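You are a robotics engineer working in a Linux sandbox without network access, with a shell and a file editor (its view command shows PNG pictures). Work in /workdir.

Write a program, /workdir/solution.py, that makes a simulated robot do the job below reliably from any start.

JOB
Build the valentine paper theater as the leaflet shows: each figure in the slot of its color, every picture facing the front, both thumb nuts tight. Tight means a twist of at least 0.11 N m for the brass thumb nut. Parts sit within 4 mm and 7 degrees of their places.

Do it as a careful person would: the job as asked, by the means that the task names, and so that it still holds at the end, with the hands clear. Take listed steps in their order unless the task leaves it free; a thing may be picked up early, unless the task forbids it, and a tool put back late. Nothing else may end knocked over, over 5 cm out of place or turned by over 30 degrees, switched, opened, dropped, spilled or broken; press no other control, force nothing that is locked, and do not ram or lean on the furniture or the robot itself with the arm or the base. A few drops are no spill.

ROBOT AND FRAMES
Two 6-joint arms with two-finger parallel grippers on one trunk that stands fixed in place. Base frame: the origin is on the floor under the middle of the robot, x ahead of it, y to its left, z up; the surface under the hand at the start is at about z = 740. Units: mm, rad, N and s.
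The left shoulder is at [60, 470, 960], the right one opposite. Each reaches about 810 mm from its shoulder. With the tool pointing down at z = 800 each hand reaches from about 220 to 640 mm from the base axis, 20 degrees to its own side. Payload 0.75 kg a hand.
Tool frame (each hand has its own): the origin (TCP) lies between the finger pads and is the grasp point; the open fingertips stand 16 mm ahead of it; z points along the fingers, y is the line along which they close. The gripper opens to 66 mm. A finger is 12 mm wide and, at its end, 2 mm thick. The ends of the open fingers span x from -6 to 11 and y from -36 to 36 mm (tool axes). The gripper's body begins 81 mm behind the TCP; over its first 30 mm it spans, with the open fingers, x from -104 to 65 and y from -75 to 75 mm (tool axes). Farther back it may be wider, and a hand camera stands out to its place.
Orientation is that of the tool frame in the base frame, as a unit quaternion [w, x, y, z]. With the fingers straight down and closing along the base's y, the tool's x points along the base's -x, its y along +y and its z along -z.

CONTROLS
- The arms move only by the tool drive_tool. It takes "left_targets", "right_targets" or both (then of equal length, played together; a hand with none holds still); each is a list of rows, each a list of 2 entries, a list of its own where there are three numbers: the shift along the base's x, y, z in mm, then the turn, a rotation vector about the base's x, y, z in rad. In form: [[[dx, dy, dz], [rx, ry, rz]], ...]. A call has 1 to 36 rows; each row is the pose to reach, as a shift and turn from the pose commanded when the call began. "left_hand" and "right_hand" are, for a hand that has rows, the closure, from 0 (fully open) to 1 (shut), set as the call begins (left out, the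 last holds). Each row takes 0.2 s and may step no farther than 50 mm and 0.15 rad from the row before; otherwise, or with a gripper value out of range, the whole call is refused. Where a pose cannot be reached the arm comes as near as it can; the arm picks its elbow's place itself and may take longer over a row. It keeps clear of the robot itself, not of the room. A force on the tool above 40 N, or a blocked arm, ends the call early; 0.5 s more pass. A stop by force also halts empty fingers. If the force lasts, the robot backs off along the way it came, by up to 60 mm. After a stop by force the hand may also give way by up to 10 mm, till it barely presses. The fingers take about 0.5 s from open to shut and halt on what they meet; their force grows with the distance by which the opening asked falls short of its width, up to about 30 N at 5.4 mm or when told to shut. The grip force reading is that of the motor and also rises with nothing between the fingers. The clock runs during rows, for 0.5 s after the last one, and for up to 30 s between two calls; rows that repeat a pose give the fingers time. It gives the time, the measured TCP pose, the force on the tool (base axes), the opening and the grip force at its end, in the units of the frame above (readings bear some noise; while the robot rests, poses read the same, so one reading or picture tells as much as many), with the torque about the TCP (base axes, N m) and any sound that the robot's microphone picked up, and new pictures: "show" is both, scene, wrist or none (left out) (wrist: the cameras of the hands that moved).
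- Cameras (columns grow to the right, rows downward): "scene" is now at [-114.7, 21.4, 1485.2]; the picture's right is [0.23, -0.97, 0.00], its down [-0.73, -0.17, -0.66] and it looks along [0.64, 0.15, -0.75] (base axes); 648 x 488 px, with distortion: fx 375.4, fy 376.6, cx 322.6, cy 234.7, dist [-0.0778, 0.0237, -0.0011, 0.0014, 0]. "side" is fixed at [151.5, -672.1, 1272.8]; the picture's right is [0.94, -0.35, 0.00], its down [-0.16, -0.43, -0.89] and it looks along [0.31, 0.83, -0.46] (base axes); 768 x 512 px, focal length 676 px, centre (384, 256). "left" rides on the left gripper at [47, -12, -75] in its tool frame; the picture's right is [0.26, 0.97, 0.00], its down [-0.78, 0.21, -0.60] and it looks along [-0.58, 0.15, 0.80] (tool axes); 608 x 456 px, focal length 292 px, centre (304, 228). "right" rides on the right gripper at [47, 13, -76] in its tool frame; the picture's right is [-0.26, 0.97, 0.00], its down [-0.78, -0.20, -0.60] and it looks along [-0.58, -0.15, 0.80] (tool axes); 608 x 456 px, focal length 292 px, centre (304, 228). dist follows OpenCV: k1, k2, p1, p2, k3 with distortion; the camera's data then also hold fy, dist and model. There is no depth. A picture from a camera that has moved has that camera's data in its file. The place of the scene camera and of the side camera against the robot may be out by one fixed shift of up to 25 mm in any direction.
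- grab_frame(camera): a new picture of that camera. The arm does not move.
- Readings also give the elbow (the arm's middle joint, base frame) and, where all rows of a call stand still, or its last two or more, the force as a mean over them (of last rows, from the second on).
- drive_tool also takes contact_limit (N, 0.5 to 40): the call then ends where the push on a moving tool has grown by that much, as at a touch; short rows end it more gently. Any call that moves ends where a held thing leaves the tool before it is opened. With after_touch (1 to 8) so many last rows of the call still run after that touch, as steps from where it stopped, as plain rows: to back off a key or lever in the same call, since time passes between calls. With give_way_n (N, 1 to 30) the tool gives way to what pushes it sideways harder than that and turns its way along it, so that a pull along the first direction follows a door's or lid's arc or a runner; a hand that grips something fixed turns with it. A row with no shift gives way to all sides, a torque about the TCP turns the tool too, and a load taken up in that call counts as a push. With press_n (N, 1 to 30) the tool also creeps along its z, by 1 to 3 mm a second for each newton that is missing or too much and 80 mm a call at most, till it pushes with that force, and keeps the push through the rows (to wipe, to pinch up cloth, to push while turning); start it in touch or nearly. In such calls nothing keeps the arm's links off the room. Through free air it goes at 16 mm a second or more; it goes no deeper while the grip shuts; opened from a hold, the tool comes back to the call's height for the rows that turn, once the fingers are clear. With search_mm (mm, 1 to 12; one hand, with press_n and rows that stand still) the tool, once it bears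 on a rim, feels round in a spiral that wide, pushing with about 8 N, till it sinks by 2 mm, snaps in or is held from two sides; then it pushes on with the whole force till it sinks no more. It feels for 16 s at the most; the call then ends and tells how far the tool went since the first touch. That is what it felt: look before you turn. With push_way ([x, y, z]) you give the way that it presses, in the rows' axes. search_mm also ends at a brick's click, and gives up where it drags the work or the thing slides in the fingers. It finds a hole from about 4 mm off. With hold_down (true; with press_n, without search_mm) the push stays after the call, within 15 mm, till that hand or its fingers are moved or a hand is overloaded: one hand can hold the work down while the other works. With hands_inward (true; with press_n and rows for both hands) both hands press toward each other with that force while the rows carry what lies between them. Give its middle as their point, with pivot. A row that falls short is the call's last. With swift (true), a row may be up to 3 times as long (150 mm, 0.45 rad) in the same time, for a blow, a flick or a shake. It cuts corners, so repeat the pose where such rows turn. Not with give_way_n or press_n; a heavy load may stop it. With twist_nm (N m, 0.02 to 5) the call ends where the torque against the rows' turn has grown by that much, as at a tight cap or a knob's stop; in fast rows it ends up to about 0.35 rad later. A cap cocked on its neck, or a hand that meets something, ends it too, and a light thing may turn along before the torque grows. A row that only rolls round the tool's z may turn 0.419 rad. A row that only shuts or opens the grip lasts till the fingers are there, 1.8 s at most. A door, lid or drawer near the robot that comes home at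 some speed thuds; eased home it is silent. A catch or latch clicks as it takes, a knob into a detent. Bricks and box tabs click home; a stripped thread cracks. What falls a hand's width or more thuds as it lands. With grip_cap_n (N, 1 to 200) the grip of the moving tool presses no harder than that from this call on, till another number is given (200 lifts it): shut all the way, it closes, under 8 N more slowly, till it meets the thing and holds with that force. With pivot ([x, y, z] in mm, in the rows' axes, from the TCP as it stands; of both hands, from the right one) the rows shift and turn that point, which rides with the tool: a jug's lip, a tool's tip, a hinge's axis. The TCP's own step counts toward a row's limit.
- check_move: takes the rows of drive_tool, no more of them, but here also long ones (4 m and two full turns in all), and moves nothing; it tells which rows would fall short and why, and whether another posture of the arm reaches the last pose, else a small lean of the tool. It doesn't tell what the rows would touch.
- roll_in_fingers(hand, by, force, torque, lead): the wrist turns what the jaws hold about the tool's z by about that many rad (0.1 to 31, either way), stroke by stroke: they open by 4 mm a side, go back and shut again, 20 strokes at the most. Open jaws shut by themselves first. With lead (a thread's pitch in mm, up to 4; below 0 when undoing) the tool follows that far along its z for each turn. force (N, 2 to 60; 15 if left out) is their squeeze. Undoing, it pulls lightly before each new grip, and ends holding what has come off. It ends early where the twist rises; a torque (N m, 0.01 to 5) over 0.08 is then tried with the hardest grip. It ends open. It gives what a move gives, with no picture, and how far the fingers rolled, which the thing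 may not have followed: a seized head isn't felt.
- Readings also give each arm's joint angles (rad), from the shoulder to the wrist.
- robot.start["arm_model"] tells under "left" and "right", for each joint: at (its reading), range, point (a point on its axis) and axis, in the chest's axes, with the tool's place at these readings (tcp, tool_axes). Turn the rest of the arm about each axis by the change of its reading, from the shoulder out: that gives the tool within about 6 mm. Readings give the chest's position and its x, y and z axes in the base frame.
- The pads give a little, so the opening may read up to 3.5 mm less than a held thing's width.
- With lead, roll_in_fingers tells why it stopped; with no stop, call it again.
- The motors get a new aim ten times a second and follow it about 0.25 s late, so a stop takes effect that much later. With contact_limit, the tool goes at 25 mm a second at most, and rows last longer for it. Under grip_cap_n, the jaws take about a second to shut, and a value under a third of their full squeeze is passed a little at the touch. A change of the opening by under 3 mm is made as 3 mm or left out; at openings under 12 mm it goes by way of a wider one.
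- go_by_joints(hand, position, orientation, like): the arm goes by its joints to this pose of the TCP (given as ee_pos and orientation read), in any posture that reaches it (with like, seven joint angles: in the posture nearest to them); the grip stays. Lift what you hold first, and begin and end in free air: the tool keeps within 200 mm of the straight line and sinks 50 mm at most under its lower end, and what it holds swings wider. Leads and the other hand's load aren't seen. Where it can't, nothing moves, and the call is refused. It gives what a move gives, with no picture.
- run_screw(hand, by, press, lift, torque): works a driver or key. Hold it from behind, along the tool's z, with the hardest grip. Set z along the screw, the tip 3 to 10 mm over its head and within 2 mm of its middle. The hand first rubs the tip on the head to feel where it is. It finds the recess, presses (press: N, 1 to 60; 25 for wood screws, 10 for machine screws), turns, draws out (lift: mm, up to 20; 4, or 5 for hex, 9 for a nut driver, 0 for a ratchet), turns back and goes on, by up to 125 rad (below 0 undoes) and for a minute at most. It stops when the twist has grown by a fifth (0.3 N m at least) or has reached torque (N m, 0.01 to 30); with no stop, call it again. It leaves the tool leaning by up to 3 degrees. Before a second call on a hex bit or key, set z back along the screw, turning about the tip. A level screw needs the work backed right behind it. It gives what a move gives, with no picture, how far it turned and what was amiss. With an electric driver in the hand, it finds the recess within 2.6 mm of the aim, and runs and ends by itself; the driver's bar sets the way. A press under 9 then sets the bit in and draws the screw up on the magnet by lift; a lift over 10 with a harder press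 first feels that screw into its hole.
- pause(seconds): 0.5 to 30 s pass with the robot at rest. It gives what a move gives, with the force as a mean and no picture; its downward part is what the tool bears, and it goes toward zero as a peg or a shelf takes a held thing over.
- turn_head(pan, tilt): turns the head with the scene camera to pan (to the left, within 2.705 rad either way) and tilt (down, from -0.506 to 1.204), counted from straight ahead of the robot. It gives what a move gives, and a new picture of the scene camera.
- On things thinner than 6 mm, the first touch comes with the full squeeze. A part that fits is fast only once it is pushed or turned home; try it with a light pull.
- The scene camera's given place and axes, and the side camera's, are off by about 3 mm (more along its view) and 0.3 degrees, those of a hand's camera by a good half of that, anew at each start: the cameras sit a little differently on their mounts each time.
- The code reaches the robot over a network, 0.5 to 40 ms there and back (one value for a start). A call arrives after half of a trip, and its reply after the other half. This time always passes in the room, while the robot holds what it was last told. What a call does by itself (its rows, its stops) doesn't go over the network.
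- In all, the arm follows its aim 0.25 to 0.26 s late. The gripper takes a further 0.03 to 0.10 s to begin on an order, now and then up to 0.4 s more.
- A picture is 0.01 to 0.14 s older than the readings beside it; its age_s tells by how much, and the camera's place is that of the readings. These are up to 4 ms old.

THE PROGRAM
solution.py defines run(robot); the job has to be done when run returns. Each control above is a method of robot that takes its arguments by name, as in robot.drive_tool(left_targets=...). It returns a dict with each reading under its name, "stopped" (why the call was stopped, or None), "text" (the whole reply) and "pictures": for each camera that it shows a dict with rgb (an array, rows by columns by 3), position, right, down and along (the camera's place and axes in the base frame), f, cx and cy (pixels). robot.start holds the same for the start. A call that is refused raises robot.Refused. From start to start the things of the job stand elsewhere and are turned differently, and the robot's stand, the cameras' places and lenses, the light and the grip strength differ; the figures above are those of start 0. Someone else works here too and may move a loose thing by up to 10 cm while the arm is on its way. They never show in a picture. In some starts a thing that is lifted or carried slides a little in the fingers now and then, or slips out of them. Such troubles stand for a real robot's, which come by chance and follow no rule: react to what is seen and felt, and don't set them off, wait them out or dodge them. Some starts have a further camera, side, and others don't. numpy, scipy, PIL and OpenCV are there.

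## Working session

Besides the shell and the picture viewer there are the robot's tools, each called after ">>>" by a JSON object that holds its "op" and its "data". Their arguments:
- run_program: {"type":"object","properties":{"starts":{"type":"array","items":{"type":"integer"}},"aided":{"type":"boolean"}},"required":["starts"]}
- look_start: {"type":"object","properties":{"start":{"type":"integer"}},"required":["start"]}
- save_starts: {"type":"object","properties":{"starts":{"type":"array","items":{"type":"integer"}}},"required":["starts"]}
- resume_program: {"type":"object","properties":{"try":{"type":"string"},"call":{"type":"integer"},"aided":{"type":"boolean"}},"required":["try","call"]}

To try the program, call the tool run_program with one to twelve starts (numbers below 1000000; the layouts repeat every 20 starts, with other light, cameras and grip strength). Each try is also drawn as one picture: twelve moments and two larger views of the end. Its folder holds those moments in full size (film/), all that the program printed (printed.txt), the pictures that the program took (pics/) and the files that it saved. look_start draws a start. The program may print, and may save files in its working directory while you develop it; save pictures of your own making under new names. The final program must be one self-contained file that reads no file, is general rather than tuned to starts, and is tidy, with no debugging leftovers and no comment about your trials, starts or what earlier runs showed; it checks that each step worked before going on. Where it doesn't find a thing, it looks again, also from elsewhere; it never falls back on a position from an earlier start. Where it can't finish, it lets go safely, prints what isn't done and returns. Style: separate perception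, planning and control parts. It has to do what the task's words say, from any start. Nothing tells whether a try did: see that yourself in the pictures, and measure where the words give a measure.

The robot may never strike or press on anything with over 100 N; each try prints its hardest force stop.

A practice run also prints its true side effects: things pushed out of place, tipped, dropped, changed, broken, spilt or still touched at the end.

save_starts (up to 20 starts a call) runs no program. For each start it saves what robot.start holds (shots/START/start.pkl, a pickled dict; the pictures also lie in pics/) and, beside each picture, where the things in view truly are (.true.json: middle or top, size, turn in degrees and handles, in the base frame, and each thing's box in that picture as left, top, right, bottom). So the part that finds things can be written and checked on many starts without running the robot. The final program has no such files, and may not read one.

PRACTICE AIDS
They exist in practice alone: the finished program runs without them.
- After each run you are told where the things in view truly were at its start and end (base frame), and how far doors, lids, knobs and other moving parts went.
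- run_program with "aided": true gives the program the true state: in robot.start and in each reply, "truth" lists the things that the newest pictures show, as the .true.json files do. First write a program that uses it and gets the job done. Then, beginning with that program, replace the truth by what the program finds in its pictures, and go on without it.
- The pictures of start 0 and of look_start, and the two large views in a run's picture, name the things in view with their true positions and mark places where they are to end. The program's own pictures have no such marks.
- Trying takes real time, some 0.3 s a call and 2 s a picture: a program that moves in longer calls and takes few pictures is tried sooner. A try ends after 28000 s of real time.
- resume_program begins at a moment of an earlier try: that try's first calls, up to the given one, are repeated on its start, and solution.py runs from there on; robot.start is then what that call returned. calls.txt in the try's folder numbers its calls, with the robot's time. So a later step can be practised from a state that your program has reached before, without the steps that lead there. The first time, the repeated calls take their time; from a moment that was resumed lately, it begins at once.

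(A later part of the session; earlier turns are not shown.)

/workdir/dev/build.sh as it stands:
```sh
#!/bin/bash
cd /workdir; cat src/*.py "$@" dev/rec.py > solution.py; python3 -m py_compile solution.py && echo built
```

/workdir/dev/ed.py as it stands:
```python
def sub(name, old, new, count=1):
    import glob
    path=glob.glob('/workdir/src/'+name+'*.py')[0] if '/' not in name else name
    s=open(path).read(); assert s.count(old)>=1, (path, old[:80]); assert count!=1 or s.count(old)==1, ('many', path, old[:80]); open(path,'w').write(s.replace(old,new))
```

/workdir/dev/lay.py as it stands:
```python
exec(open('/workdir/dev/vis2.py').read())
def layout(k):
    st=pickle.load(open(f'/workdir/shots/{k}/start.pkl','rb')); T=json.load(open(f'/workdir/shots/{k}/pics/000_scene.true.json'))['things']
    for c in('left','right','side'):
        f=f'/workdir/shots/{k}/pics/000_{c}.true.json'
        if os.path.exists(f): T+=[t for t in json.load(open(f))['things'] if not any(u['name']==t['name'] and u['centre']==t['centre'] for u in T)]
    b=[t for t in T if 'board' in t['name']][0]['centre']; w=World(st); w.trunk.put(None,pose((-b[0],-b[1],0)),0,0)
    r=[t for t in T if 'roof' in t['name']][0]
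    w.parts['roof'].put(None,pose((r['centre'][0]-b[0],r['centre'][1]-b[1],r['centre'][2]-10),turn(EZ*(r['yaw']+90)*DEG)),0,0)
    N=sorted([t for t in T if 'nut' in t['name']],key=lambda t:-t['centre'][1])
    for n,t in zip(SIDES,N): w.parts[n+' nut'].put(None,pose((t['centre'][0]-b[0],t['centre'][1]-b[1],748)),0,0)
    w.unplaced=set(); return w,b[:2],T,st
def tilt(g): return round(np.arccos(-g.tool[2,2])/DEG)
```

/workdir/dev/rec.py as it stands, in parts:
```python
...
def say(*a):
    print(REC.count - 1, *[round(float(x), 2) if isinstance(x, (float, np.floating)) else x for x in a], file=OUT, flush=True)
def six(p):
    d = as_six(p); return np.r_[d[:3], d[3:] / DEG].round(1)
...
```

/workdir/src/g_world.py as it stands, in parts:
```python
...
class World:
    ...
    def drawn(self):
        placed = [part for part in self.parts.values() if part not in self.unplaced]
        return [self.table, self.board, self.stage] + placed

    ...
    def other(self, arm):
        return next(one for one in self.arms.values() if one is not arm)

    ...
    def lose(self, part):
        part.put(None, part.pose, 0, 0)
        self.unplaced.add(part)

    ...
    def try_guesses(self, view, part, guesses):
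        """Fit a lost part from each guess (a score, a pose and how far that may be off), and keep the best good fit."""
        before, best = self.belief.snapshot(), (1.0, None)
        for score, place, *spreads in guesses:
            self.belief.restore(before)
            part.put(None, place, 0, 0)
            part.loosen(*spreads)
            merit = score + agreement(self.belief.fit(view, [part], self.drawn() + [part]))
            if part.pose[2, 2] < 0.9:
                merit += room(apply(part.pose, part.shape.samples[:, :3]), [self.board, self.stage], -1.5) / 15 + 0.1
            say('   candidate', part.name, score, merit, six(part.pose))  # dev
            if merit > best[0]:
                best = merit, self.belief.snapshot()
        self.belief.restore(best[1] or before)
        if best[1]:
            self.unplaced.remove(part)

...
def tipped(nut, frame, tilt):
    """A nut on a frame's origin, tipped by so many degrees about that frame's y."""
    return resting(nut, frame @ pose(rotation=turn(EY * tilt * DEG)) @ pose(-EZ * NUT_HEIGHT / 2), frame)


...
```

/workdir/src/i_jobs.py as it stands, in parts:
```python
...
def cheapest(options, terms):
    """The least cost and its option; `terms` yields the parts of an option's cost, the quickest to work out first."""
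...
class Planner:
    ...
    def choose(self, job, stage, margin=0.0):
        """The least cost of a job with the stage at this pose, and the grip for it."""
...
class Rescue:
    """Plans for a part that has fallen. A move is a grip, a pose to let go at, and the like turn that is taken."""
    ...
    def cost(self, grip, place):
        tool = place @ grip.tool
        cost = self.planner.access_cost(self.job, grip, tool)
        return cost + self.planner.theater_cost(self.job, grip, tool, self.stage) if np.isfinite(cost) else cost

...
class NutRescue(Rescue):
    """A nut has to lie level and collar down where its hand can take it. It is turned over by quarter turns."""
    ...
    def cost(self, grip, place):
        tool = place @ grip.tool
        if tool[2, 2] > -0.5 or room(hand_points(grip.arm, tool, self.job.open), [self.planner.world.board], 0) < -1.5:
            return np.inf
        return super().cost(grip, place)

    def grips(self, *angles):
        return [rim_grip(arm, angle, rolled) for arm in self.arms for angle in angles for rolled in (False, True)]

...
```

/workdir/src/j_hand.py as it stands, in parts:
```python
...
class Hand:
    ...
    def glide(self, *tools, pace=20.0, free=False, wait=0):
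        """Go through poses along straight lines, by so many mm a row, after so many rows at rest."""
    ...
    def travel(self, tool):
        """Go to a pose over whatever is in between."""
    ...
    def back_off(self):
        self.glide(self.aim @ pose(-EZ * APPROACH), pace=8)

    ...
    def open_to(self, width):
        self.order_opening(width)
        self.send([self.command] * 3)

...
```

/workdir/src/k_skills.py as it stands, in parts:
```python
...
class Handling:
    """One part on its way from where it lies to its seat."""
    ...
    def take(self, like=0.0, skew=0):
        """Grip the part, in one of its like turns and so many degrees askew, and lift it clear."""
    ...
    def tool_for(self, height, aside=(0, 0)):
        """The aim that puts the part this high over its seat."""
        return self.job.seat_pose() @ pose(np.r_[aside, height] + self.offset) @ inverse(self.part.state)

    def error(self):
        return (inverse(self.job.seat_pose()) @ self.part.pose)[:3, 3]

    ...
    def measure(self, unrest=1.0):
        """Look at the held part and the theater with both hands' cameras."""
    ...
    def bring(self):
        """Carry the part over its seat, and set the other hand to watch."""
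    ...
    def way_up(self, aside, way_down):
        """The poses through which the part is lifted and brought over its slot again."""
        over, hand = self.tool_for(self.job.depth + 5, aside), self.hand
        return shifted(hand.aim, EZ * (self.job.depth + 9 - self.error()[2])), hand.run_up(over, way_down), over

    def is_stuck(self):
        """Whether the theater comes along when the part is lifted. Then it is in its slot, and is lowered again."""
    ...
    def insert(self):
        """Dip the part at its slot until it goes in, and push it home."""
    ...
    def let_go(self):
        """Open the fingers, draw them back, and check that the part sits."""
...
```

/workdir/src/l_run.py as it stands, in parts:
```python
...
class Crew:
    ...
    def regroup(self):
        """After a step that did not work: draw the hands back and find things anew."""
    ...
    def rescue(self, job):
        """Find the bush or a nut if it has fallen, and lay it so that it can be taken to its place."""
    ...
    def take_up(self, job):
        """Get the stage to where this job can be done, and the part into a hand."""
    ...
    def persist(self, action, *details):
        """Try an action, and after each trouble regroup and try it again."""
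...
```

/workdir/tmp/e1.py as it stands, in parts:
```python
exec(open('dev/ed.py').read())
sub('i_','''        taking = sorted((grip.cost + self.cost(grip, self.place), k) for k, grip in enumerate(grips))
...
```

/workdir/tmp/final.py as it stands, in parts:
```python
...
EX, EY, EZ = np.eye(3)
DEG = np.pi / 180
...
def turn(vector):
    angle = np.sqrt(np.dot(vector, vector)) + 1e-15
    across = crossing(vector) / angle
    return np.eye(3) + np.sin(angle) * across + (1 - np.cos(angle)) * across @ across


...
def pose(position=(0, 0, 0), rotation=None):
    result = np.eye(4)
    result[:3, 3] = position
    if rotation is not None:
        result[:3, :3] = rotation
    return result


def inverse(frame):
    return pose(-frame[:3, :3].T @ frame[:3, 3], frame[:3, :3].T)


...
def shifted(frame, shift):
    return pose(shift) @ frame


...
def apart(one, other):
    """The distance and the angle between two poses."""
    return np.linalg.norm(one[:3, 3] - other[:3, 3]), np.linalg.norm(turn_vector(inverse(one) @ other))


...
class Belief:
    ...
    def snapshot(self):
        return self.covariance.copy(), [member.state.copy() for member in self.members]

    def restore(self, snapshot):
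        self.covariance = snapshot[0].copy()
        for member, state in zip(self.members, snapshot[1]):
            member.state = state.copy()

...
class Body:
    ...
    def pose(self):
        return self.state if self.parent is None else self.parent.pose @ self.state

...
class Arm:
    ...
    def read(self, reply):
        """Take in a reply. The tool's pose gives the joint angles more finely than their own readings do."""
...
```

```bash
cd /workdir; export OMP_NUM_THREADS=1 OPENBLAS_NUM_THREADS=1
cat > dev/e_nut.py <<'EOF'


def experiment(robot):
    crew = Crew(robot); P = crew.planner; w = crew.world
    rng = np.random.default_rng(int(abs(robot.start['left_ee_pos'][0]) * 10 + robot.start['pictures']['scene']['rgb'].sum() % 1000))
    P.better_place = lambda job: None
    crew.persist(crew.survey)
    if rng.uniform() < 0.42:
        # dips beside the slot, with and without the run-up
        job = P.jobs[0]
        for job in P.jobs[:2]:
            try:
                crew.take_up(job); h = crew.handling; h.bring(); hand = h.hand
                hand.glide(h.tool_for(job.depth + 5), pace=4, free=True); h.measure(); h.offset -= 0.6 * (h.error() - EZ * (job.depth + 5))
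                base = np.array([7.0, 0]); hand.glide(h.tool_for(job.depth + 5, base), pace=3); hand.glide(h.tool_for(job.depth - 3.5, base), pace=3); way = hand.way
                modes = [0] * 7 + [1] * 7
                for mode in modes if rng.uniform() < 0.5 else modes[::-1]:
                    aside = base + rng.normal(size=2) * 0.5
                    up = h.way_up(aside, way) if mode else [shifted(hand.aim, EZ * (job.depth + 9 - h.error()[2])), h.tool_for(job.depth + 4, aside)]
                    t = REC.time; hand.glide(*up, h.tool_for(job.depth - 3.5, aside), pace=3)
                    say('DIP', mode, h.error()[:2] - aside, h.error()[2] - job.depth, hand.way, REC.time - t)
                    h.offset[:2] -= 0.5 * (h.error()[:2] - aside)
                say('STUCK', h.is_stuck())
                h.insert(); h.let_go()
            except Trouble as t: say('TROUBLE', t); return
        return
    name = 'left nut' if rng.uniform() < 0.5 else 'right nut'
    job = next(j for j in P.jobs if j.part.name == name); P.jobs.remove(job); P.jobs.insert(0, job)
    look = Crew.look_for_fallen
    def logged(self, *a):
        if REC.time > 400: raise SystemError('time')
        r = look(self, *a); say('LOOKED', r, six(job.part.pose), 'tilt', np.arccos(job.part.pose[2, 2]) / DEG); return r
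    Crew.look_for_fallen = logged
    def drop(tilt):
        plan = NutRescue(P, job); opts = []
        for grip in plan.grips(0 if tilt < 60 else 46):
            if grip.arm.name != name.split()[0]: continue
            c, like = min((plan.cost(grip, plan.place @ pose(rotation=turn(EZ * l))), l) for l in plan.LIKES)
            if c < 2: opts += [(c + hgt / 60 + np.linalg.norm((f - plan.place)[:2, 3]) / 300, grip, like, tipped(job.part, shifted(f, EZ * hgt), tilt)) for f in plan.frames[:240] for hgt in ((120,) if tilt < 60 else (40, 60, 80, 110))]
        def terms(o):
            yield o[0]; yield Rescue.cost(plan, o[1], o[3])
        best = cheapest(sorted(opts, key=lambda o: o[0]), terms)[1]
        if best is None: return say('no drop')
        h = crew.handling = Handling(crew, job, best[1]); h.take(best[2]); say('DROP', tilt, best[3][:3, 3])
        h.hand.travel(best[3] @ inverse(job.part.state)); h.hand.open_to(50); w.lose(job.part); h.hand.back_off(); crew.regroup()
    def right():
        w.lose(job.part); crew.rescue(job); say('RIGHTED', six(job.part.pose))
    try:
        for tilt in (rng.uniform(112, 122), rng.choice([45, 100, 115])):
            if REC.time > 290: break
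            try: drop(tilt)
            except Trouble as t: say('TROUBLE', t); crew.regroup()
            crew.persist(right); print('RIGHTED')
    except Trouble: print('GAVE UP')
    except SystemError: print('TIME')
EOF
dev/build.sh dev/e_nut.py; (timeout 100 python3 dev/fake.py 0 "dict(seed=1)" > tmp/a.txt 2>&1 &); timeout 100 python3 dev/fake.py 1 "dict(seed=2)" > tmp/b.txt 2>&1; sleep 2; cat tmp/a.txt tmp/b.txt; grep -v candidate tmp/fake0/out.txt | tail -30 | cut -c1-200;  grep -v candidate tmp/fake1/out.txt | tail -30 | cut -c1-200
```

```text
built
  FAKE let go right nut [-122.  -175.3  844.5  120.4    6.1  -41. ] face up
  FAKE let go left nut [-104.   -79.5  746.2    0.2    0.1  -89.9] face up
RIGHTED
  FAKE let go left nut [-100.2  -79.9  873.3   -7.1  -44.3   17. ] back up
  FAKE call 66 TOUCH right left nut -3.7
  FAKE call 66 TOUCH right right nut -2.6
  FAKE let go left nut [-121.6  194.   845.5 -116.6  -31.4   18. ] back up
RIGHTED
  FAKE let go right nut [ -19.8 -142.8  802.3  113.2  -73.4 -113.1] face up
  FAKE call 63 TOUCH right right nut -2.3
42   approach right nut [67.    0.92] 0.91
44   approach right nut [67.    0.92] 0.91
47   closed 23 [-0.2 -0.2  0.7  0.  -0.  -0.1] [0 0 0]
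48   lifted [ 0.36 -0.17 25.23] 23 [0 0 0]
61   put down [-103.9  -79.9  747.9   -0.     0.    89.8]
62   lookout [-61.58 -57.42 136.06]
64 LOOKED True [-104.7  -80.1  748.    -0.1    0.    -0. ] tilt 0.07
64 RESCUE [-104.72  -80.12  753.97] top [0. 0. 1.] back -0.0
64 RIGHTED [-104.7  -80.1  748.    -0.1    0.    -0. ]
66   approach right nut [65.    0.91] 0.91
68   approach right nut [63.    0.91] 0.91
71   closed 23 [ 0.2 -0.2  1.3 -0.   0.  -0.1] [0 0 0]
72   lifted [ 0.31  0.35 25.98] 23 [0 0 0]
72 DROP 45 [-100.76  -80.    874.61]
79    stage 0.86 [ 41.1   0.1 764.    0.   -0.   -0. ]
79   lookout [-84.12   2.9  136.07]
81 LOOKED False [-21.6 -83.6 748.    0.    0.    0. ] tilt 0.0
83   lookout [-84.14   2.96 136.06]
85 LOOKED False [ -18.7  -86.4  760.4 -110.4   29.7  110.3] tilt 90.02
88   lookout [-61.58 -57.4  136.07]
90 LOOKED True [-153.3 -101.1  760.3   31.4   85.9  -31.4] tilt 89.98
90 RESCUE [-148.68 -104.98  760.33] top [ 0.76 -0.64  0.  ] back -1.0
90 MOVE ('right', 'lean', np.float64(-28.000000000000014), array([-126.78, -101.03,  750.39]), array([0.3 , 0.17, 0.94]))
94   approach right nut [44.  0.] 0.75
94 TROUBLE the right nut is not where it was seen
99    stage 0.86 [ 41.1   0.1 764.   -0.    0.   -0. ]
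101    stage 0.91 [ 41.1   0.1 764.   -0.    0.   -0. ]
103    stage 0.9 [ 41.1   0.1 764.    0.    0.   -0. ]
106    stage 0.87 [ 41.1   0.  764.   -0.    0.   -0. ]
106   lookout [-61.47 -57.45 136.09]
27 DROP 119.55 [-122.39  195.48  844.66]
38    stage 0.87 [ 41.1   0.  764.   -0.    0.   -0. ]
38   lookout [ -2.68  84.33 135.94]
40 LOOKED False [-65.5 225.  748.    0.    0.    0. ] tilt 0.0
42   lookout [-24.46 113.2  110.39]
45 LOOKED False [-73.1 218.3 760.4 -49.6  79.8  49.6] tilt 90.0
49   lookout [-62.35 -57.37 135.73]
51 LOOKED True [-129.8 -134.8  748.     0.    -0.     0. ] tilt 0.03
51 RESCUE [-129.85 -134.85  754.03] top [-0. -0.  1.] back 0.0
51 RIGHTED [-129.8 -134.8  748.     0.    -0.     0. ]
54   approach left nut [47.    0.92] 0.88
56   approach left nut [49.    0.92] 0.86
59   closed 23 [ 0.3 -0.   0.5  0.  -0.   0. ] [0 0 0]
60   lifted [-0.19  0.77 23.96] 23 [0 0 0]
60 DROP 100 [ -19.88 -142.95  802.25]
70    stage 0.88 [ 41.  -0. 764.   0.   0.  -0.]
70   lookout [ -2.64  84.31 135.96]
72 LOOKED False [-65.2 225.1 748.    0.    0.    0. ] tilt 0.0
74   lookout [-24.37 113.2  110.42]
77 LOOKED False [-67.6 224.2 748.    0.   -0.    0. ] tilt 0.01
81   lookout [-84.9   53.99 161.17]
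83 LOOKED True [ -11.  -149.5  750.6   14.1   29.     2.7] tilt 32.19
83 RESCUE [  -8.09 -150.87  755.63] top [ 0.48 -0.22  0.85] back -0.47
83 MOVE ('right', 'lean', np.float64(-42.0), array([-125.31,  119.46,  748.73]), array([0.05, 0.09, 0.99]))
87   approach left nut [47.  0.] 0.86
87 TROUBLE the left nut is not where it was seen
91    stage 0.88 [ 41.   0. 764.   0.   0.  -0.]
91   lookout [ -2.67  84.33 135.94]
93 LOOKED False [-65.2 225.1 748.    0.    0.    0. ] tilt 0.0
95   lookout [ -3.14 100.17 161.42]
```

```bash
cd /workdir; export OMP_NUM_THREADS=1 OPENBLAS_NUM_THREADS=1
python3 - <<'EOF'
exec(open('dev/ed.py').read())
sub('g_','''            if merit > best[0]:
                best = merit, self.belief.snapshot()
        self.belief.restore(best[1] or before)''','''            if merit > best[0] and all(apart(part.pose, other.pose)[0] > 15 for other in self.drawn()[3:]):
                best = merit, self.belief.snapshot()
        self.belief.restore(best[1] or before)''')
EOF
sed -i 's/if rng.uniform() < 0.42:/if rng.uniform() < 0.33:/' dev/e_nut.py
sed 's/if rng.uniform() < 0.33:/if 1:/' dev/e_nut.py > tmp/e_dip.py; dev/build.sh tmp/e_dip.py; timeout 100 python3 dev/fake.py 0 > tmp/a.txt 2>&1; cat tmp/a.txt; grep -E "DIP|STUCK|peck|TROUBLE|Error" tmp/fake0/out.txt | cut -c1-150 | head -24; dev/build.sh dev/e_nut.py
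```

```text
built
layout 0 calls 12 time 33 not seated: ['mail box', 'lamb', 'bear', 'puppy', 'left wall', 'right wall', 'blue flat', 'green flat', 'pink flat', 'red flat', 'roof', 'left nut', 'right nut', 'bush', 'heart'] {} stage [ 41.   0. 764.   0.   0.   0.] cpu 9
rss 178
19 TROUBLE no hand can bring the mail box to its place
built
```

```bash
cd /workdir; export OMP_NUM_THREADS=1 OPENBLAS_NUM_THREADS=1
python3 - <<'EOF'
exec(open('dev/ed.py').read())
sub('dev/e_nut.py','''        for job in P.jobs[:2]:''','''        for job in [j for j in P.jobs[:4] if np.isfinite(P.choose(j, w.stage.pose)[0])][:2]:''')
EOF
sed 's/if rng.uniform() < 0.33:/if 1:/' dev/e_nut.py > tmp/e_dip.py; dev/build.sh tmp/e_dip.py; timeout 100 python3 dev/fake.py 0 > tmp/a.txt 2>&1; cat tmp/a.txt; grep -E "DIP|STUCK|peck|TROUBLE|Error" tmp/fake0/out.txt | cut -c1-150 | head -24; dev/build.sh dev/e_nut.py
```

```text
built
layout 0 calls 81 time 198 not seated: ['mail box', 'bear', 'left wall', 'right wall', 'blue flat', 'green flat', 'pink flat', 'red flat', 'roof', 'left nut', 'right nut', 'bush', 'heart'] {} stage [ 41.   0. 764.   0.   0.   0.] cpu 32
rss 178
38 DIP 1 [0.77 0.28] -0.02 [-1.  1.  1.  1. -1. -1.] 3.5
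39 DIP 1 [0.33 0.26] -0.02 [-1.  1.  1.  1. -1. -1.] 3.5
40 DIP 1 [0.82 0.36] -0.02 [-1.  1.  1.  1. -1. -1.] 3.5
41 DIP 1 [ 0.14 -0.04] -0.02 [-1.  1.  1.  1. -1. -1.] 3.5
42 DIP 1 [-0.22  0.16] 0.07 [-1.  1.  1.  1. -1. -1.] 3.5
43 DIP 1 [-0.22 -0.03] 0.04 [-1.  1.  1.  1. -1. -1.] 3.3
44 DIP 1 [-0.09  0.02] -0.02 [-1.  1.  1.  1. -1. -1.] 3.3
45 DIP 0 [-0.18  0.08] 0.02 [-1.  1.  1.  1. -1. -1.] 2.5
46 DIP 0 [-0.65 -0.96] 0.01 [ 1.  1.  1.  1. -1. -1.] 2.3
47 DIP 0 [-0.45 -0.58] 0.03 [-0.31  1.    1.    1.   -1.   -1.  ] 2.3
48 DIP 0 [0.95 0.58] -0.02 [-1.  1.  1.  1. -1. -1.] 2.3
49 DIP 0 [-0.78 -0.1 ] 0.03 [ 1.  1.  1.  1. -1. -1.] 2.5
50 DIP 0 [0.45 0.17] 0.02 [-1.  1.  1.  1. -1. -1.] 2.3
51 DIP 0 [0.65 0.55] 0.06 [-0.84  1.    1.    1.   -1.   -1.  ] 2.3
54 STUCK False
58     peck [-0. -0.] [-1.18 -0.26 -0.08] [0 0 0]
89 DIP 0 [0.75 1.29] 0.05 [-0.99  1.    1.    1.   -1.   -1.  ] 2.3
90 DIP 0 [0.79 0.54] -0.02 [-0.99  1.    1.    1.   -1.   -1.  ] 2.3
91 DIP 0 [-0.78 -0.8 ] -0.03 [ 1.  1.  1.  1. -1. -1.] 2.5
92 DIP 0 [ 0.41 -0.23] -0.04 [-1.  1.  1.  1. -1. -1.] 2.5
93 DIP 0 [-0.69 -0.72] 0.0 [ 1.  1.  1.  1. -1. -1.] 2.5
94 DIP 0 [ 0.24 -0.53] -0.06 [ 1.  1.  1.  1. -1. -1.] 2.3
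95 DIP 0 [0.16 0.43] -0.05 [-1.  1.  1.  1. -1. -1.] 2.5
96 DIP 1 [0.88 0.29] 0.01 [-1.  1.  1.  1. -1. -1.] 3.5
built
```

>>> {"op": "run_program", "data": {"starts": [340,341,342,343,344,345,346,347,348,349,350,351], "aided": true}}

```text
start 340: the program ran to its end; ended at 315 s after 138 calls; force stops 0; side effects: none; picture: runs/031_start340/film.png
truly, at the start (base frame, mm): grooved side wall middle [535.0, 221.0, 826.0], turned -90.0 degrees; grooved side wall middle [535.0, -75.0, 826.0], turned 90.0 degrees; blue sky flat middle [590.0, -199.0, 810.0], turned -90.0 degrees; green garden flat middle [492.0, 345.0, 810.0], turned -90.0 degrees; pink hearts flat middle [490.0, -199.0, 810.0], turned -90.0 degrees; red curtain flat middle [590.0, 345.0, 810.0], turned -90.0 degrees; bear figure middle [390.0, -237.0, 790.0], turned -90.0 degrees; puppy figure middle [390.0, 382.0, 792.0], turned -90.0 degrees; lamb figure middle [355.0, 308.0, 786.0], turned -90.0 degrees; mail box figure middle [355.0, -162.0, 781.0], turned -90.0 degrees; yellow flower bush middle [390.0, -82.0, 768.0], turned -90.0 degrees; theater roof middle [341.0, 121.0, 766.0], turned 4.0 degrees; heart crest middle [390.0, 228.0, 783.0], turned -90.0 degrees; brass thumb nut middle [347.0, 217.0, 754.0], turned -45.0 degrees; brass thumb nut middle [336.0, -102.0, 754.0], turned 165.0 degrees; theater stage middle [501.0, 73.0, 756.0], turned -90.0 degrees
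truly, at the end (base frame, mm): grooved side wall middle [535.0, 221.0, 826.0], turned -90.0 degrees; grooved side wall middle [535.0, -75.0, 826.0], turned 90.0 degrees; blue sky flat middle [590.0, -199.0, 810.0], turned -90.0 degrees; green garden flat middle [493.0, 345.0, 810.0], turned -90.0 degrees; pink hearts flat middle [490.0, -199.0, 810.0], turned -90.0 degrees; red curtain flat middle [590.0, 345.0, 810.0], turned -90.0 degrees; bear figure middle [390.0, -237.0, 790.0], turned -90.0 degrees; puppy figure middle [390.0, 382.0, 792.0], turned -90.0 degrees; lamb figure middle [355.0, 308.0, 786.0], turned -90.0 degrees; mail box figure middle [355.0, -162.0, 781.0], turned -90.0 degrees; yellow flower bush middle [390.0, -82.0, 768.0], turned -90.0 degrees; theater roof middle [341.0, 121.0, 766.0], turned 4.0 degrees; heart crest middle [390.0, 228.0, 783.0], turned -90.0 degrees; brass thumb nut middle [410.0, 33.0, 754.0], turned 67.0 degrees; brass thumb nut middle [336.0, -102.0, 754.0], turned 165.0 degrees; blue project board middle [460.0, 73.0, 752.0], turned -90.0 degrees
Trouble: the left nut is not where it was seen
RIGHTED
RIGHTED

start 341: the program ran to its end; ended at 93 s after 43 calls; force stops 0; side effects: none; picture: runs/031_start341/film.png
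truly, at the start (base frame, mm): grooved side wall middle [535.0, 171.0, 826.0], turned -90.0 degrees; grooved side wall middle [535.0, -125.0, 826.0], turned 90.0 degrees; blue sky flat middle [590.0, -249.0, 810.0], turned -90.0 degrees; green garden flat middle [492.0, 295.0, 810.0], turned -90.0 degrees; pink hearts flat middle [490.0, -249.0, 810.0], turned -90.0 degrees; red curtain flat middle [590.0, 295.0, 810.0], turned -90.0 degrees; bear figure middle [390.0, -287.0, 790.0], turned -90.0 degrees; puppy figure middle [390.0, 332.0, 792.0], turned -90.0 degrees; lamb figure middle [355.0, 258.0, 786.0], turned -90.0 degrees; mail box figure middle [355.0, -212.0, 781.0], turned -90.0 degrees; yellow flower bush middle [390.0, -132.0, 768.0], turned -90.0 degrees; theater roof middle [331.0, 32.0, 764.0], turned 130.0 degrees; heart crest middle [390.0, 178.0, 783.0], turned -90.0 degrees; brass thumb nut middle [320.0, 198.0, 754.0], turned 146.0 degrees; brass thumb nut middle [330.0, -112.0, 754.0], turned -90.0 degrees; blue project board middle [460.0, 23.0, 752.0], turned -90.0 degrees
truly, at the end (base frame, mm): grooved side wall middle [535.0, 171.0, 826.0], turned -90.0 degrees; grooved side wall middle [535.0, -125.0, 826.0], turned 90.0 degrees; blue sky flat middle [590.0, -249.0, 810.0], turned -90.0 degrees; green garden flat middle [492.0, 295.0, 810.0], turned -90.0 degrees; pink hearts flat middle [490.0, -249.0, 810.0], turned -90.0 degrees; red curtain flat middle [590.0, 295.0, 810.0], turned -90.0 degrees; bear figure middle [390.0, -287.0, 790.0], turned -90.0 degrees; puppy figure middle [390.0, 332.0, 792.0], turned -90.0 degrees; lamb figure middle [355.0, 258.0, 786.0], turned -90.0 degrees; mail box figure middle [355.0, -212.0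, 781.0], turned -90.0 degrees; yellow flower bush middle [390.0, -132.0, 768.0], turned -90.0 degrees; theater roof middle [331.0, 32.0, 764.0], turned 130.0 degrees; heart crest middle [390.0, 178.0, 783.0], turned -90.0 degrees; brass thumb nut middle [369.0, 306.0, 754.0], turned -97.0 degrees; brass thumb nut middle [330.0, -112.0, 754.0], turned -90.0 degrees; blue project board middle [460.0, 23.0, 752.0], turned -90.0 degrees
RIGHTED
RIGHTED

start 342: the program ran to its end; ended at 360 s after 157 calls; force stops 0; side effects: none; picture: runs/031_start342/film.png
truly, at the start (base frame, mm): grooved side wall middle [485.0, 171.0, 826.0], turned -90.0 degrees; grooved side wall middle [485.0, -125.0, 826.0], turned 90.0 degrees; blue sky flat middle [540.0, -249.0, 810.0], turned -90.0 degrees; green garden flat middle [442.0, 295.0, 810.0], turned -90.0 degrees; pink hearts flat middle [440.0, -249.0, 810.0], turned -90.0 degrees; red curtain flat middle [540.0, 295.0, 810.0], turned -90.0 degrees; bear figure middle [340.0, -287.0, 790.0], turned -90.0 degrees; puppy figure middle [340.0, 332.0, 792.0], turned -90.0 degrees; lamb figure middle [305.0, 258.0, 786.0], turned -90.0 degrees; mail box figure middle [305.0, -212.0, 781.0], turned -90.0 degrees; yellow flower bush middle [340.0, -132.0, 768.0], turned -90.0 degrees; theater roof middle [310.0, 23.0, 766.0], turned -90.0 degrees; heart crest middle [340.0, 178.0, 783.0], turned -90.0 degrees; brass thumb nut middle [270.0, 228.0, 754.0], turned -153.0 degrees; brass thumb nut middle [260.0, -111.0, 754.0], turned 157.0 degrees; blue project board middle [410.0, 23.0, 752.0], turned -90.0 degrees
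truly, at the end (base frame, mm): grooved side wall middle [485.0, 171.0, 826.0], turned -90.0 degrees; grooved side wall middle [485.0, -125.0, 826.0], turned 90.0 degrees; blue sky flat middle [540.0, -249.0, 810.0], turned -90.0 degrees; green garden flat middle [442.0, 295.0, 810.0], turned -90.0 degrees; pink hearts flat middle [440.0, -249.0, 810.0], turned -90.0 degrees; red curtain flat middle [540.0, 295.0, 810.0], turned -90.0 degrees; bear figure middle [340.0, -287.0, 790.0], turned -90.0 degrees; puppy figure middle [340.0, 332.0, 792.0], turned -90.0 degrees; lamb figure middle [305.0, 258.0, 786.0], turned -90.0 degrees; mail box figure middle [305.0, -212.0, 781.0], turned -90.0 degrees; yellow flower bush middle [340.0, -132.0, 768.0], turned -90.0 degrees; theater roof middle [308.0, 23.0, 766.0], turned -91.0 degrees; heart crest middle [340.0, 178.0, 783.0], turned -90.0 degrees; brass thumb nut middle [358.0, -17.0, 754.0], turned 112.0 degrees; brass thumb nut middle [284.0, -121.0, 754.0], turned 41.0 degrees; blue project board middle [410.0, 23.0, 752.0], turned -90.0 degrees
RIGHTED
RIGHTED

start 343: the program ran to its end; ended at 67 s after 29 calls; force stops 0; side effects: none; picture: runs/031_start343/film.png
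truly, at the start (base frame, mm): grooved side wall middle [535.0, 221.0, 826.0], turned -90.0 degrees; grooved side wall middle [535.0, -75.0, 826.0], turned 90.0 degrees; blue sky flat middle [590.0, -199.0, 810.0], turned -90.0 degrees; green garden flat middle [492.0, 345.0, 810.0], turned -90.0 degrees; pink hearts flat middle [490.0, -199.0, 810.0], turned -90.0 degrees; red curtain flat middle [590.0, 345.0, 810.0], turned -90.0 degrees; bear figure middle [390.0, -237.0, 790.0], turned -90.0 degrees; puppy figure middle [390.0, 382.0, 792.0], turned -90.0 degrees; lamb figure middle [355.0, 308.0, 786.0], turned -90.0 degrees; mail box figure middle [355.0, -162.0, 781.0], turned -90.0 degrees; yellow flower bush middle [390.0, -82.0, 768.0], turned -90.0 degrees; theater roof middle [312.0, 60.0, 761.0], turned 72.0 degrees; heart crest middle [390.0, 228.0, 783.0], turned -90.0 degrees; brass thumb nut middle [330.0, 208.0, 754.0], turned -90.0 degrees; brass thumb nut middle [330.0, -62.0, 754.0], turned -90.0 degrees; blue project board middle [460.0, 73.0, 752.0], turned -90.0 degrees
truly, at the end (base frame, mm): grooved side wall middle [535.0, 221.0, 826.0], turned -90.0 degrees; grooved side wall middle [535.0, -75.0, 826.0], turned 90.0 degrees; blue sky flat middle [590.0, -199.0, 810.0], turned -90.0 degrees; green garden flat middle [492.0, 345.0, 810.0], turned -90.0 degrees; pink hearts flat middle [490.0, -199.0, 810.0], turned -90.0 degrees; red curtain flat middle [590.0, 345.0, 810.0], turned -90.0 degrees; bear figure middle [390.0, -237.0, 790.0], turned -90.0 degrees; puppy figure middle [390.0, 382.0, 792.0], turned -90.0 degrees; lamb figure middle [355.0, 308.0, 786.0], turned -90.0 degrees; mail box figure middle [355.0, -162.0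, 781.0], turned -90.0 degrees; yellow flower bush middle [390.0, -82.0, 768.0], turned -90.0 degrees; theater roof middle [312.0, 60.0, 761.0], turned 72.0 degrees; heart crest middle [390.0, 228.0, 783.0], turned -90.0 degrees; brass thumb nut middle [330.0, 208.0, 754.0], turned -90.0 degrees; brass thumb nut middle [367.0, -9.0, 754.0], turned -77.0 degrees; blue project board middle [460.0, 73.0, 752.0], turned -90.0 degrees
RIGHTED
RIGHTED

start 344: the program ran to its end; ended at 305 s after 129 calls; force stops 0; side effects: none; picture: runs/031_start344/film.png
truly, at the start (base frame, mm): grooved side wall middle [535.0, 171.0, 826.0], turned -90.0 degrees; grooved side wall middle [535.0, -125.0, 826.0], turned 90.0 degrees; blue sky flat middle [590.0, -249.0, 810.0], turned -90.0 degrees; green garden flat middle [492.0, 295.0, 810.0], turned -90.0 degrees; pink hearts flat middle [490.0, -249.0, 810.0], turned -90.0 degrees; red curtain flat middle [590.0, 295.0, 810.0], turned -90.0 degrees; bear figure middle [390.0, -287.0, 790.0], turned -90.0 degrees; puppy figure middle [390.0, 332.0, 792.0], turned -90.0 degrees; lamb figure middle [355.0, 258.0, 786.0], turned -90.0 degrees; mail box figure middle [355.0, -212.0, 781.0], turned -90.0 degrees; yellow flower bush middle [390.0, -132.0, 768.0], turned -90.0 degrees; theater roof middle [289.0, 35.0, 756.0], turned 82.0 degrees; heart crest middle [390.0, 178.0, 783.0], turned -90.0 degrees; brass thumb nut middle [351.0, 184.0, 754.0], turned -56.0 degrees; brass thumb nut middle [334.0, -129.0, 754.0], turned -134.0 degrees; blue project board middle [460.0, 23.0, 752.0], turned -90.0 degrees
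truly, at the end (base frame, mm): grooved side wall middle [535.0, 171.0, 826.0], turned -90.0 degrees; grooved side wall middle [535.0, -125.0, 826.0], turned 90.0 degrees; blue sky flat middle [590.0, -249.0, 810.0], turned -90.0 degrees; green garden flat middle [492.0, 295.0, 810.0], turned -90.0 degrees; pink hearts flat middle [490.0, -249.0, 810.0], turned -90.0 degrees; red curtain flat middle [590.0, 295.0, 810.0], turned -90.0 degrees; bear figure middle [390.0, -287.0, 790.0], turned -90.0 degrees; puppy figure middle [390.0, 332.0, 792.0], turned -90.0 degrees; lamb figure middle [355.0, 258.0, 786.0], turned -90.0 degrees; mail box figure middle [355.0, -212.0, 781.0], turned -90.0 degrees; yellow flower bush middle [390.0, -132.0, 768.0], turned -90.0 degrees; theater roof middle [289.0, 35.0, 756.0], turned 82.0 degrees; heart crest middle [390.0, 178.0, 783.0], turned -90.0 degrees; brass thumb nut middle [350.0, -74.0, 754.0], turned 37.0 degrees; brass thumb nut middle [334.0, -141.0, 754.0], turned -131.0 degrees; blue project board middle [460.0, 23.0, 752.0], turned -90.0 degrees
RIGHTED
RIGHTED

start 345: the program ran to its end; ended at 74 s after 39 calls; force stops 0; side effects: th puppy is still touched; picture: runs/031_start345/film.png
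truly, at the start (base frame, mm): grooved side wall middle [585.0, 171.0, 826.0], turned -90.0 degrees; grooved side wall middle [585.0, -125.0, 826.0], turned 90.0 degrees; blue sky flat middle [640.0, -249.0, 810.0], turned -90.0 degrees; green garden flat middle [542.0, 295.0, 810.0], turned -90.0 degrees; pink hearts flat middle [540.0, -249.0, 810.0], turned -90.0 degrees; red curtain flat middle [640.0, 295.0, 810.0], turned -90.0 degrees; bear figure middle [440.0, -287.0, 790.0], turned -90.0 degrees; puppy figure middle [440.0, 332.0, 792.0], turned -90.0 degrees; lamb figure middle [405.0, 258.0, 786.0], turned -90.0 degrees; mail box figure middle [405.0, -212.0, 781.0], turned -90.0 degrees; yellow flower bush middle [440.0, -132.0, 768.0], turned -90.0 degrees; theater roof middle [390.0, 56.0, 765.0], turned 13.0 degrees; heart crest middle [440.0, 178.0, 783.0], turned -90.0 degrees; brass thumb nut middle [370.0, 223.0, 754.0], turned 120.0 degrees; brass thumb nut middle [380.0, -112.0, 754.0], turned -90.0 degrees; blue project board middle [510.0, 23.0, 752.0], turned -90.0 degrees
truly, at the end (base frame, mm): grooved side wall middle [585.0, 171.0, 826.0], turned -90.0 degrees; grooved side wall middle [585.0, -125.0, 826.0], turned 90.0 degrees; blue sky flat middle [640.0, -249.0, 810.0], turned -90.0 degrees; green garden flat middle [542.0, 295.0, 810.0], turned -90.0 degrees; pink hearts flat middle [540.0, -249.0, 810.0], turned -90.0 degrees; red curtain flat middle [640.0, 295.0, 810.0], turned -90.0 degrees; bear figure middle [440.0, -287.0, 790.0], turned -90.0 degrees; puppy figure middle [564.0, 4.0, 804.0], turned -90.0 degrees; lamb figure middle [405.0, 258.0, 786.0], turned -90.0 degrees; mail box figure middle [405.0, -212.0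, 781.0], turned -90.0 degrees; yellow flower bush middle [440.0, -132.0, 768.0], turned -90.0 degrees; theater roof middle [390.0, 56.0, 765.0], turned 13.0 degrees; heart crest middle [440.0, 178.0, 783.0], turned -90.0 degrees; brass thumb nut middle [370.0, 223.0, 754.0], turned 120.0 degrees; brass thumb nut middle [380.0, -112.0, 754.0], turned -90.0 degrees; theater stage middle [551.0, 23.0, 756.0], turned -90.0 degrees

start 346: the program ran to its end; ended at 36 s after 18 calls; force stops 0; side effects: none; picture: runs/031_start346/film.png
truly, at the start (base frame, mm): grooved side wall middle [635.0, 121.0, 826.0], turned -90.0 degrees; grooved side wall middle [635.0, -175.0, 826.0], turned 90.0 degrees; blue sky flat middle [690.0, -299.0, 810.0], turned -90.0 degrees; green garden flat middle [592.0, 245.0, 810.0], turned -90.0 degrees; pink hearts flat middle [590.0, -299.0, 810.0], turned -90.0 degrees; red curtain flat middle [690.0, 245.0, 810.0], turned -90.0 degrees; bear figure middle [490.0, -337.0, 790.0], turned -90.0 degrees; puppy figure middle [490.0, 282.0, 792.0], turned -90.0 degrees; lamb figure middle [455.0, 208.0, 786.0], turned -90.0 degrees; mail box figure middle [455.0, -262.0, 781.0], turned -90.0 degrees; yellow flower bush middle [490.0, -182.0, 768.0], turned -90.0 degrees; theater roof middle [469.0, -28.0, 766.0], turned -105.0 degrees; heart crest middle [490.0, 128.0, 783.0], turned -90.0 degrees; brass thumb nut middle [430.0, 108.0, 754.0], turned -90.0 degrees; brass thumb nut middle [415.0, -206.0, 754.0], turned -153.0 degrees; blue project board middle [560.0, -27.0, 752.0], turned -90.0 degrees
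truly, at the end (base frame, mm): grooved side wall middle [635.0, 121.0, 826.0], turned -90.0 degrees; grooved side wall middle [635.0, -175.0, 826.0], turned 90.0 degrees; blue sky flat middle [690.0, -299.0, 810.0], turned -90.0 degrees; green garden flat middle [592.0, 245.0, 810.0], turned -90.0 degrees; pink hearts flat middle [590.0, -299.0, 810.0], turned -90.0 degrees; red curtain flat middle [690.0, 245.0, 810.0], turned -90.0 degrees; bear figure middle [490.0, -337.0, 790.0], turned -90.0 degrees; puppy figure middle [490.0, 282.0, 792.0], turned -90.0 degrees; lamb figure middle [455.0, 208.0, 786.0], turned -90.0 degrees; mail box figure middle [455.0, -262.0, 781.0], turned -90.0 degrees; yellow flower bush middle [490.0, -182.0, 768.0], turned -90.0 degrees; theater roof middle [469.0, -28.0, 766.0], turned -105.0 degrees; heart crest middle [490.0, 128.0, 783.0], turned -90.0 degrees; brass thumb nut middle [430.0, 108.0, 754.0], turned -90.0 degrees; brass thumb nut middle [415.0, -206.0, 754.0], turned -153.0 degrees

start 347: the program ran to its end; ended at 89 s after 40 calls; force stops 0; side effects: none; picture: runs/031_start347/film.png
truly, at the start (base frame, mm): grooved side wall middle [535.0, 121.0, 826.0], turned -90.0 degrees; grooved side wall middle [535.0, -175.0, 826.0], turned 90.0 degrees; blue sky flat middle [590.0, -299.0, 810.0], turned -90.0 degrees; green garden flat middle [492.0, 245.0, 810.0], turned -90.0 degrees; pink hearts flat middle [490.0, -299.0, 810.0], turned -90.0 degrees; red curtain flat middle [590.0, 245.0, 810.0], turned -90.0 degrees; bear figure middle [390.0, -337.0, 790.0], turned -90.0 degrees; puppy figure middle [390.0, 282.0, 792.0], turned -90.0 degrees; lamb figure middle [355.0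, 208.0, 786.0], turned -90.0 degrees; mail box figure middle [355.0, -262.0, 781.0], turned -90.0 degrees; yellow flower bush middle [390.0, -182.0, 768.0], turned -90.0 degrees; theater roof middle [351.0, -31.0, 766.0], turned -112.0 degrees; heart crest middle [390.0, 128.0, 783.0], turned -90.0 degrees; brass thumb nut middle [330.0, 108.0, 754.0], turned -90.0 degrees; brass thumb nut middle [314.0, -192.0, 754.0], turned 36.0 degrees; blue project board middle [460.0, -27.0, 752.0], turned -90.0 degrees
truly, at the end (base frame, mm): grooved side wall middle [535.0, 121.0, 826.0], turned -90.0 degrees; grooved side wall middle [535.0, -175.0, 826.0], turned 90.0 degrees; blue sky flat middle [590.0, -299.0, 810.0], turned -90.0 degrees; green garden flat middle [492.0, 245.0, 810.0], turned -90.0 degrees; pink hearts flat middle [490.0, -299.0, 810.0], turned -90.0 degrees; red curtain flat middle [590.0, 245.0, 810.0], turned -90.0 degrees; bear figure middle [390.0, -337.0, 790.0], turned -90.0 degrees; puppy figure middle [390.0, 282.0, 792.0], turned -90.0 degrees; lamb figure middle [355.0, 208.0, 786.0], turned -90.0 degrees; mail box figure middle [355.0, -262.0, 781.0], turned -90.0 degrees; yellow flower bush middle [390.0, -182.0, 768.0], turned -90.0 degrees; theater roof middle [351.0, -31.0, 766.0], turned -112.0 degrees; heart crest middle [390.0, 128.0, 783.0], turned -90.0 degrees; brass thumb nut middle [330.0, 108.0, 754.0], turned -90.0 degrees; brass thumb nut middle [331.0, -182.0, 754.0], turned -151.0 degrees; blue project board middle [460.0, -27.0, 752.0], turned -90.0 degrees
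RIGHTED
RIGHTED

start 348: the program ran to its end; ended at 205 s after 96 calls; force stops 0; side effects: none; picture: runs/031_start348/film.png
truly, at the start (base frame, mm): grooved side wall middle [535.0, 121.0, 826.0], turned -90.0 degrees; grooved side wall middle [535.0, -175.0, 826.0], turned 90.0 degrees; blue sky flat middle [590.0, -299.0, 810.0], turned -90.0 degrees; green garden flat middle [492.0, 245.0, 810.0], turned -90.0 degrees; pink hearts flat middle [490.0, -299.0, 810.0], turned -90.0 degrees; red curtain flat middle [590.0, 245.0, 810.0], turned -90.0 degrees; bear figure middle [390.0, -337.0, 790.0], turned -90.0 degrees; puppy figure middle [390.0, 282.0, 792.0], turned -90.0 degrees; lamb figure middle [355.0, 208.0, 786.0], turned -90.0 degrees; mail box figure middle [355.0, -262.0, 781.0], turned -90.0 degrees; yellow flower bush middle [390.0, -182.0, 768.0], turned -90.0 degrees; theater roof middle [360.0, -27.0, 766.0], turned -90.0 degrees; heart crest middle [390.0, 128.0, 783.0], turned -90.0 degrees; brass thumb nut middle [330.0, 108.0, 754.0], turned -90.0 degrees; brass thumb nut middle [330.0, -162.0, 754.0], turned -90.0 degrees; blue project board middle [460.0, -27.0, 752.0], turned -90.0 degrees
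truly, at the end (base frame, mm): grooved side wall middle [535.0, 121.0, 826.0], turned -90.0 degrees; grooved side wall middle [535.0, -175.0, 826.0], turned 90.0 degrees; blue sky flat middle [590.0, -299.0, 810.0], turned -90.0 degrees; green garden flat middle [492.0, 245.0, 810.0], turned -90.0 degrees; pink hearts flat middle [490.0, -299.0, 810.0], turned -90.0 degrees; red curtain flat middle [590.0, 245.0, 810.0], turned -90.0 degrees; bear figure middle [390.0, -337.0, 790.0], turned -90.0 degrees; puppy figure middle [390.0, 282.0, 792.0], turned -90.0 degrees; lamb figure middle [355.0, 208.0, 786.0], turned -90.0 degrees; mail box figure middle [355.0, -262.0, 781.0], turned -90.0 degrees; yellow flower bush middle [390.0, -182.0, 768.0], turned -90.0 degrees; theater roof middle [360.0, -27.0, 766.0], turned -90.0 degrees; heart crest middle [390.0, 128.0, 783.0], turned -90.0 degrees; brass thumb nut middle [409.0, 33.0, 754.0], turned 22.0 degrees; brass thumb nut middle [330.0, -162.0, 754.0], turned -90.0 degrees; blue project board middle [460.0, -27.0, 752.0], turned -90.0 degrees
RIGHTED
RIGHTED

start 349: the program ran to its end; ended at 88 s after 39 calls; force stops 0; side effects: none; picture: runs/031_start349/film.png
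truly, at the start (base frame, mm): grooved side wall middle [535.0, 221.0, 826.0], turned -90.0 degrees; grooved side wall middle [535.0, -75.0, 826.0], turned 90.0 degrees; blue sky flat middle [590.0, -199.0, 810.0], turned -90.0 degrees; green garden flat middle [492.0, 345.0, 810.0], turned -90.0 degrees; pink hearts flat middle [490.0, -199.0, 810.0], turned -90.0 degrees; red curtain flat middle [590.0, 345.0, 810.0], turned -90.0 degrees; bear figure middle [390.0, -237.0, 790.0], turned -90.0 degrees; puppy figure middle [390.0, 382.0, 792.0], turned -90.0 degrees; lamb figure middle [355.0, 308.0, 786.0], turned -90.0 degrees; mail box figure middle [355.0, -162.0, 781.0], turned -90.0 degrees; yellow flower bush middle [390.0, -82.0, 768.0], turned -90.0 degrees; theater roof middle [315.0, 69.0, 761.0], turned -94.0 degrees; heart crest middle [390.0, 228.0, 783.0], turned -90.0 degrees; brass thumb nut middle [330.0, 208.0, 754.0], turned -90.0 degrees; brass thumb nut middle [330.0, -62.0, 754.0], turned -90.0 degrees; blue project board middle [460.0, 73.0, 752.0], turned -90.0 degrees
truly, at the end (base frame, mm): grooved side wall middle [535.0, 221.0, 826.0], turned -90.0 degrees; grooved side wall middle [535.0, -75.0, 826.0], turned 90.0 degrees; blue sky flat middle [590.0, -199.0, 810.0], turned -90.0 degrees; green garden flat middle [492.0, 345.0, 810.0], turned -90.0 degrees; pink hearts flat middle [490.0, -199.0, 810.0], turned -90.0 degrees; red curtain flat middle [590.0, 345.0, 810.0], turned -90.0 degrees; bear figure middle [390.0, -237.0, 790.0], turned -90.0 degrees; puppy figure middle [390.0, 382.0, 792.0], turned -90.0 degrees; lamb figure middle [355.0, 308.0, 786.0], turned -90.0 degrees; mail box figure middle [355.0, -162.0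, 781.0], turned -90.0 degrees; yellow flower bush middle [390.0, -82.0, 768.0], turned -90.0 degrees; theater roof middle [315.0, 69.0, 761.0], turned -94.0 degrees; heart crest middle [390.0, 228.0, 783.0], turned -90.0 degrees; brass thumb nut middle [330.0, 208.0, 754.0], turned -90.0 degrees; brass thumb nut middle [337.0, -72.0, 754.0], turned -138.0 degrees; blue project board middle [460.0, 73.0, 752.0], turned -90.0 degrees
RIGHTED
RIGHTED

start 350: the program ran to its end; ended at 238 s after 104 calls; force stops 0; side effects: none; picture: runs/031_start350/film.png
truly, at the start (base frame, mm): grooved side wall middle [585.0, 171.0, 826.0], turned -90.0 degrees; grooved side wall middle [585.0, -125.0, 826.0], turned 90.0 degrees; blue sky flat middle [640.0, -249.0, 810.0], turned -90.0 degrees; green garden flat middle [542.0, 295.0, 810.0], turned -90.0 degrees; pink hearts flat middle [540.0, -249.0, 810.0], turned -90.0 degrees; red curtain flat middle [640.0, 295.0, 810.0], turned -90.0 degrees; bear figure middle [440.0, -287.0, 790.0], turned -90.0 degrees; puppy figure middle [440.0, 332.0, 792.0], turned -90.0 degrees; lamb figure middle [405.0, 258.0, 786.0], turned -90.0 degrees; mail box figure middle [405.0, -212.0, 781.0], turned -90.0 degrees; yellow flower bush middle [440.0, -132.0, 768.0], turned -90.0 degrees; theater roof middle [410.0, 23.0, 766.0], turned -90.0 degrees; heart crest middle [440.0, 178.0, 783.0], turned -90.0 degrees; brass thumb nut middle [391.0, 146.0, 754.0], turned 144.0 degrees; brass thumb nut middle [377.0, -159.0, 754.0], turned 98.0 degrees; blue project board middle [510.0, 23.0, 752.0], turned -90.0 degrees
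truly, at the end (base frame, mm): grooved side wall middle [585.0, 171.0, 826.0], turned -90.0 degrees; grooved side wall middle [585.0, -125.0, 826.0], turned 90.0 degrees; blue sky flat middle [640.0, -249.0, 810.0], turned -90.0 degrees; green garden flat middle [542.0, 295.0, 810.0], turned -90.0 degrees; pink hearts flat middle [540.0, -249.0, 810.0], turned -90.0 degrees; red curtain flat middle [640.0, 295.0, 810.0], turned -90.0 degrees; bear figure middle [440.0, -287.0, 790.0], turned -90.0 degrees; puppy figure middle [440.0, 332.0, 792.0], turned -90.0 degrees; lamb figure middle [405.0, 258.0, 786.0], turned -90.0 degrees; mail box figure middle [405.0, -212.0, 781.0], turned -90.0 degrees; yellow flower bush middle [440.0, -132.0, 768.0], turned -90.0 degrees; theater roof middle [410.0, 23.0, 766.0], turned -90.0 degrees; heart crest middle [440.0, 178.0, 783.0], turned -90.0 degrees; brass thumb nut middle [380.0, 161.0, 754.0], turned -37.0 degrees; brass thumb nut middle [377.0, -159.0, 754.0], turned 98.0 degrees; blue project board middle [510.0, 23.0, 752.0], turned -90.0 degrees
RIGHTED
RIGHTED

start 351: the program ran to its end; ended at 280 s after 145 calls; force stops 0; side effects: none; picture: runs/031_start351/film.png
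truly, at the start (base frame, mm): grooved side wall middle [535.0, 221.0, 826.0], turned -90.0 degrees; grooved side wall middle [535.0, -75.0, 826.0], turned 90.0 degrees; blue sky flat middle [590.0, -199.0, 810.0], turned -90.0 degrees; green garden flat middle [492.0, 345.0, 810.0], turned -90.0 degrees; pink hearts flat middle [490.0, -199.0, 810.0], turned -90.0 degrees; red curtain flat middle [590.0, 345.0, 810.0], turned -90.0 degrees; bear figure middle [390.0, -237.0, 790.0], turned -90.0 degrees; puppy figure middle [390.0, 382.0, 792.0], turned -90.0 degrees; lamb figure middle [355.0, 308.0, 786.0], turned -90.0 degrees; mail box figure middle [355.0, -162.0, 781.0], turned -90.0 degrees; yellow flower bush middle [390.0, -82.0, 768.0], turned -90.0 degrees; theater roof middle [295.0, 68.0, 757.0], turned -86.0 degrees; heart crest middle [390.0, 228.0, 783.0], turned -90.0 degrees; brass thumb nut middle [334.0, 262.0, 754.0], turned 146.0 degrees; brass thumb nut middle [330.0, -62.0, 754.0], turned -90.0 degrees; blue project board middle [460.0, 73.0, 752.0], turned -90.0 degrees
truly, at the end (base frame, mm): grooved side wall middle [535.0, 221.0, 826.0], turned -90.0 degrees; grooved side wall middle [535.0, -75.0, 826.0], turned 90.0 degrees; blue sky flat middle [590.0, -199.0, 810.0], turned -90.0 degrees; green garden flat middle [492.0, 345.0, 810.0], turned -90.0 degrees; pink hearts flat middle [490.0, -199.0, 810.0], turned -90.0 degrees; red curtain flat middle [590.0, 345.0, 810.0], turned -90.0 degrees; bear figure middle [390.0, -237.0, 790.0], turned -90.0 degrees; puppy figure middle [506.0, 51.0, 794.0], turned -90.0 degrees; lamb figure middle [530.0, 70.0, 788.0], turned -90.0 degrees; mail box figure middle [355.0, -162.0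, 781.0], turned -90.0 degrees; yellow flower bush middle [390.0, -82.0, 768.0], turned -90.0 degrees; theater roof middle [295.0, 68.0, 757.0], turned -86.0 degrees; heart crest middle [390.0, 228.0, 783.0], turned -90.0 degrees; brass thumb nut middle [334.0, 262.0, 754.0], turned 146.0 degrees; brass thumb nut middle [330.0, -62.0, 754.0], turned -90.0 degrees; theater stage middle [502.0, 72.0, 756.0], turned -90.0 degrees
```

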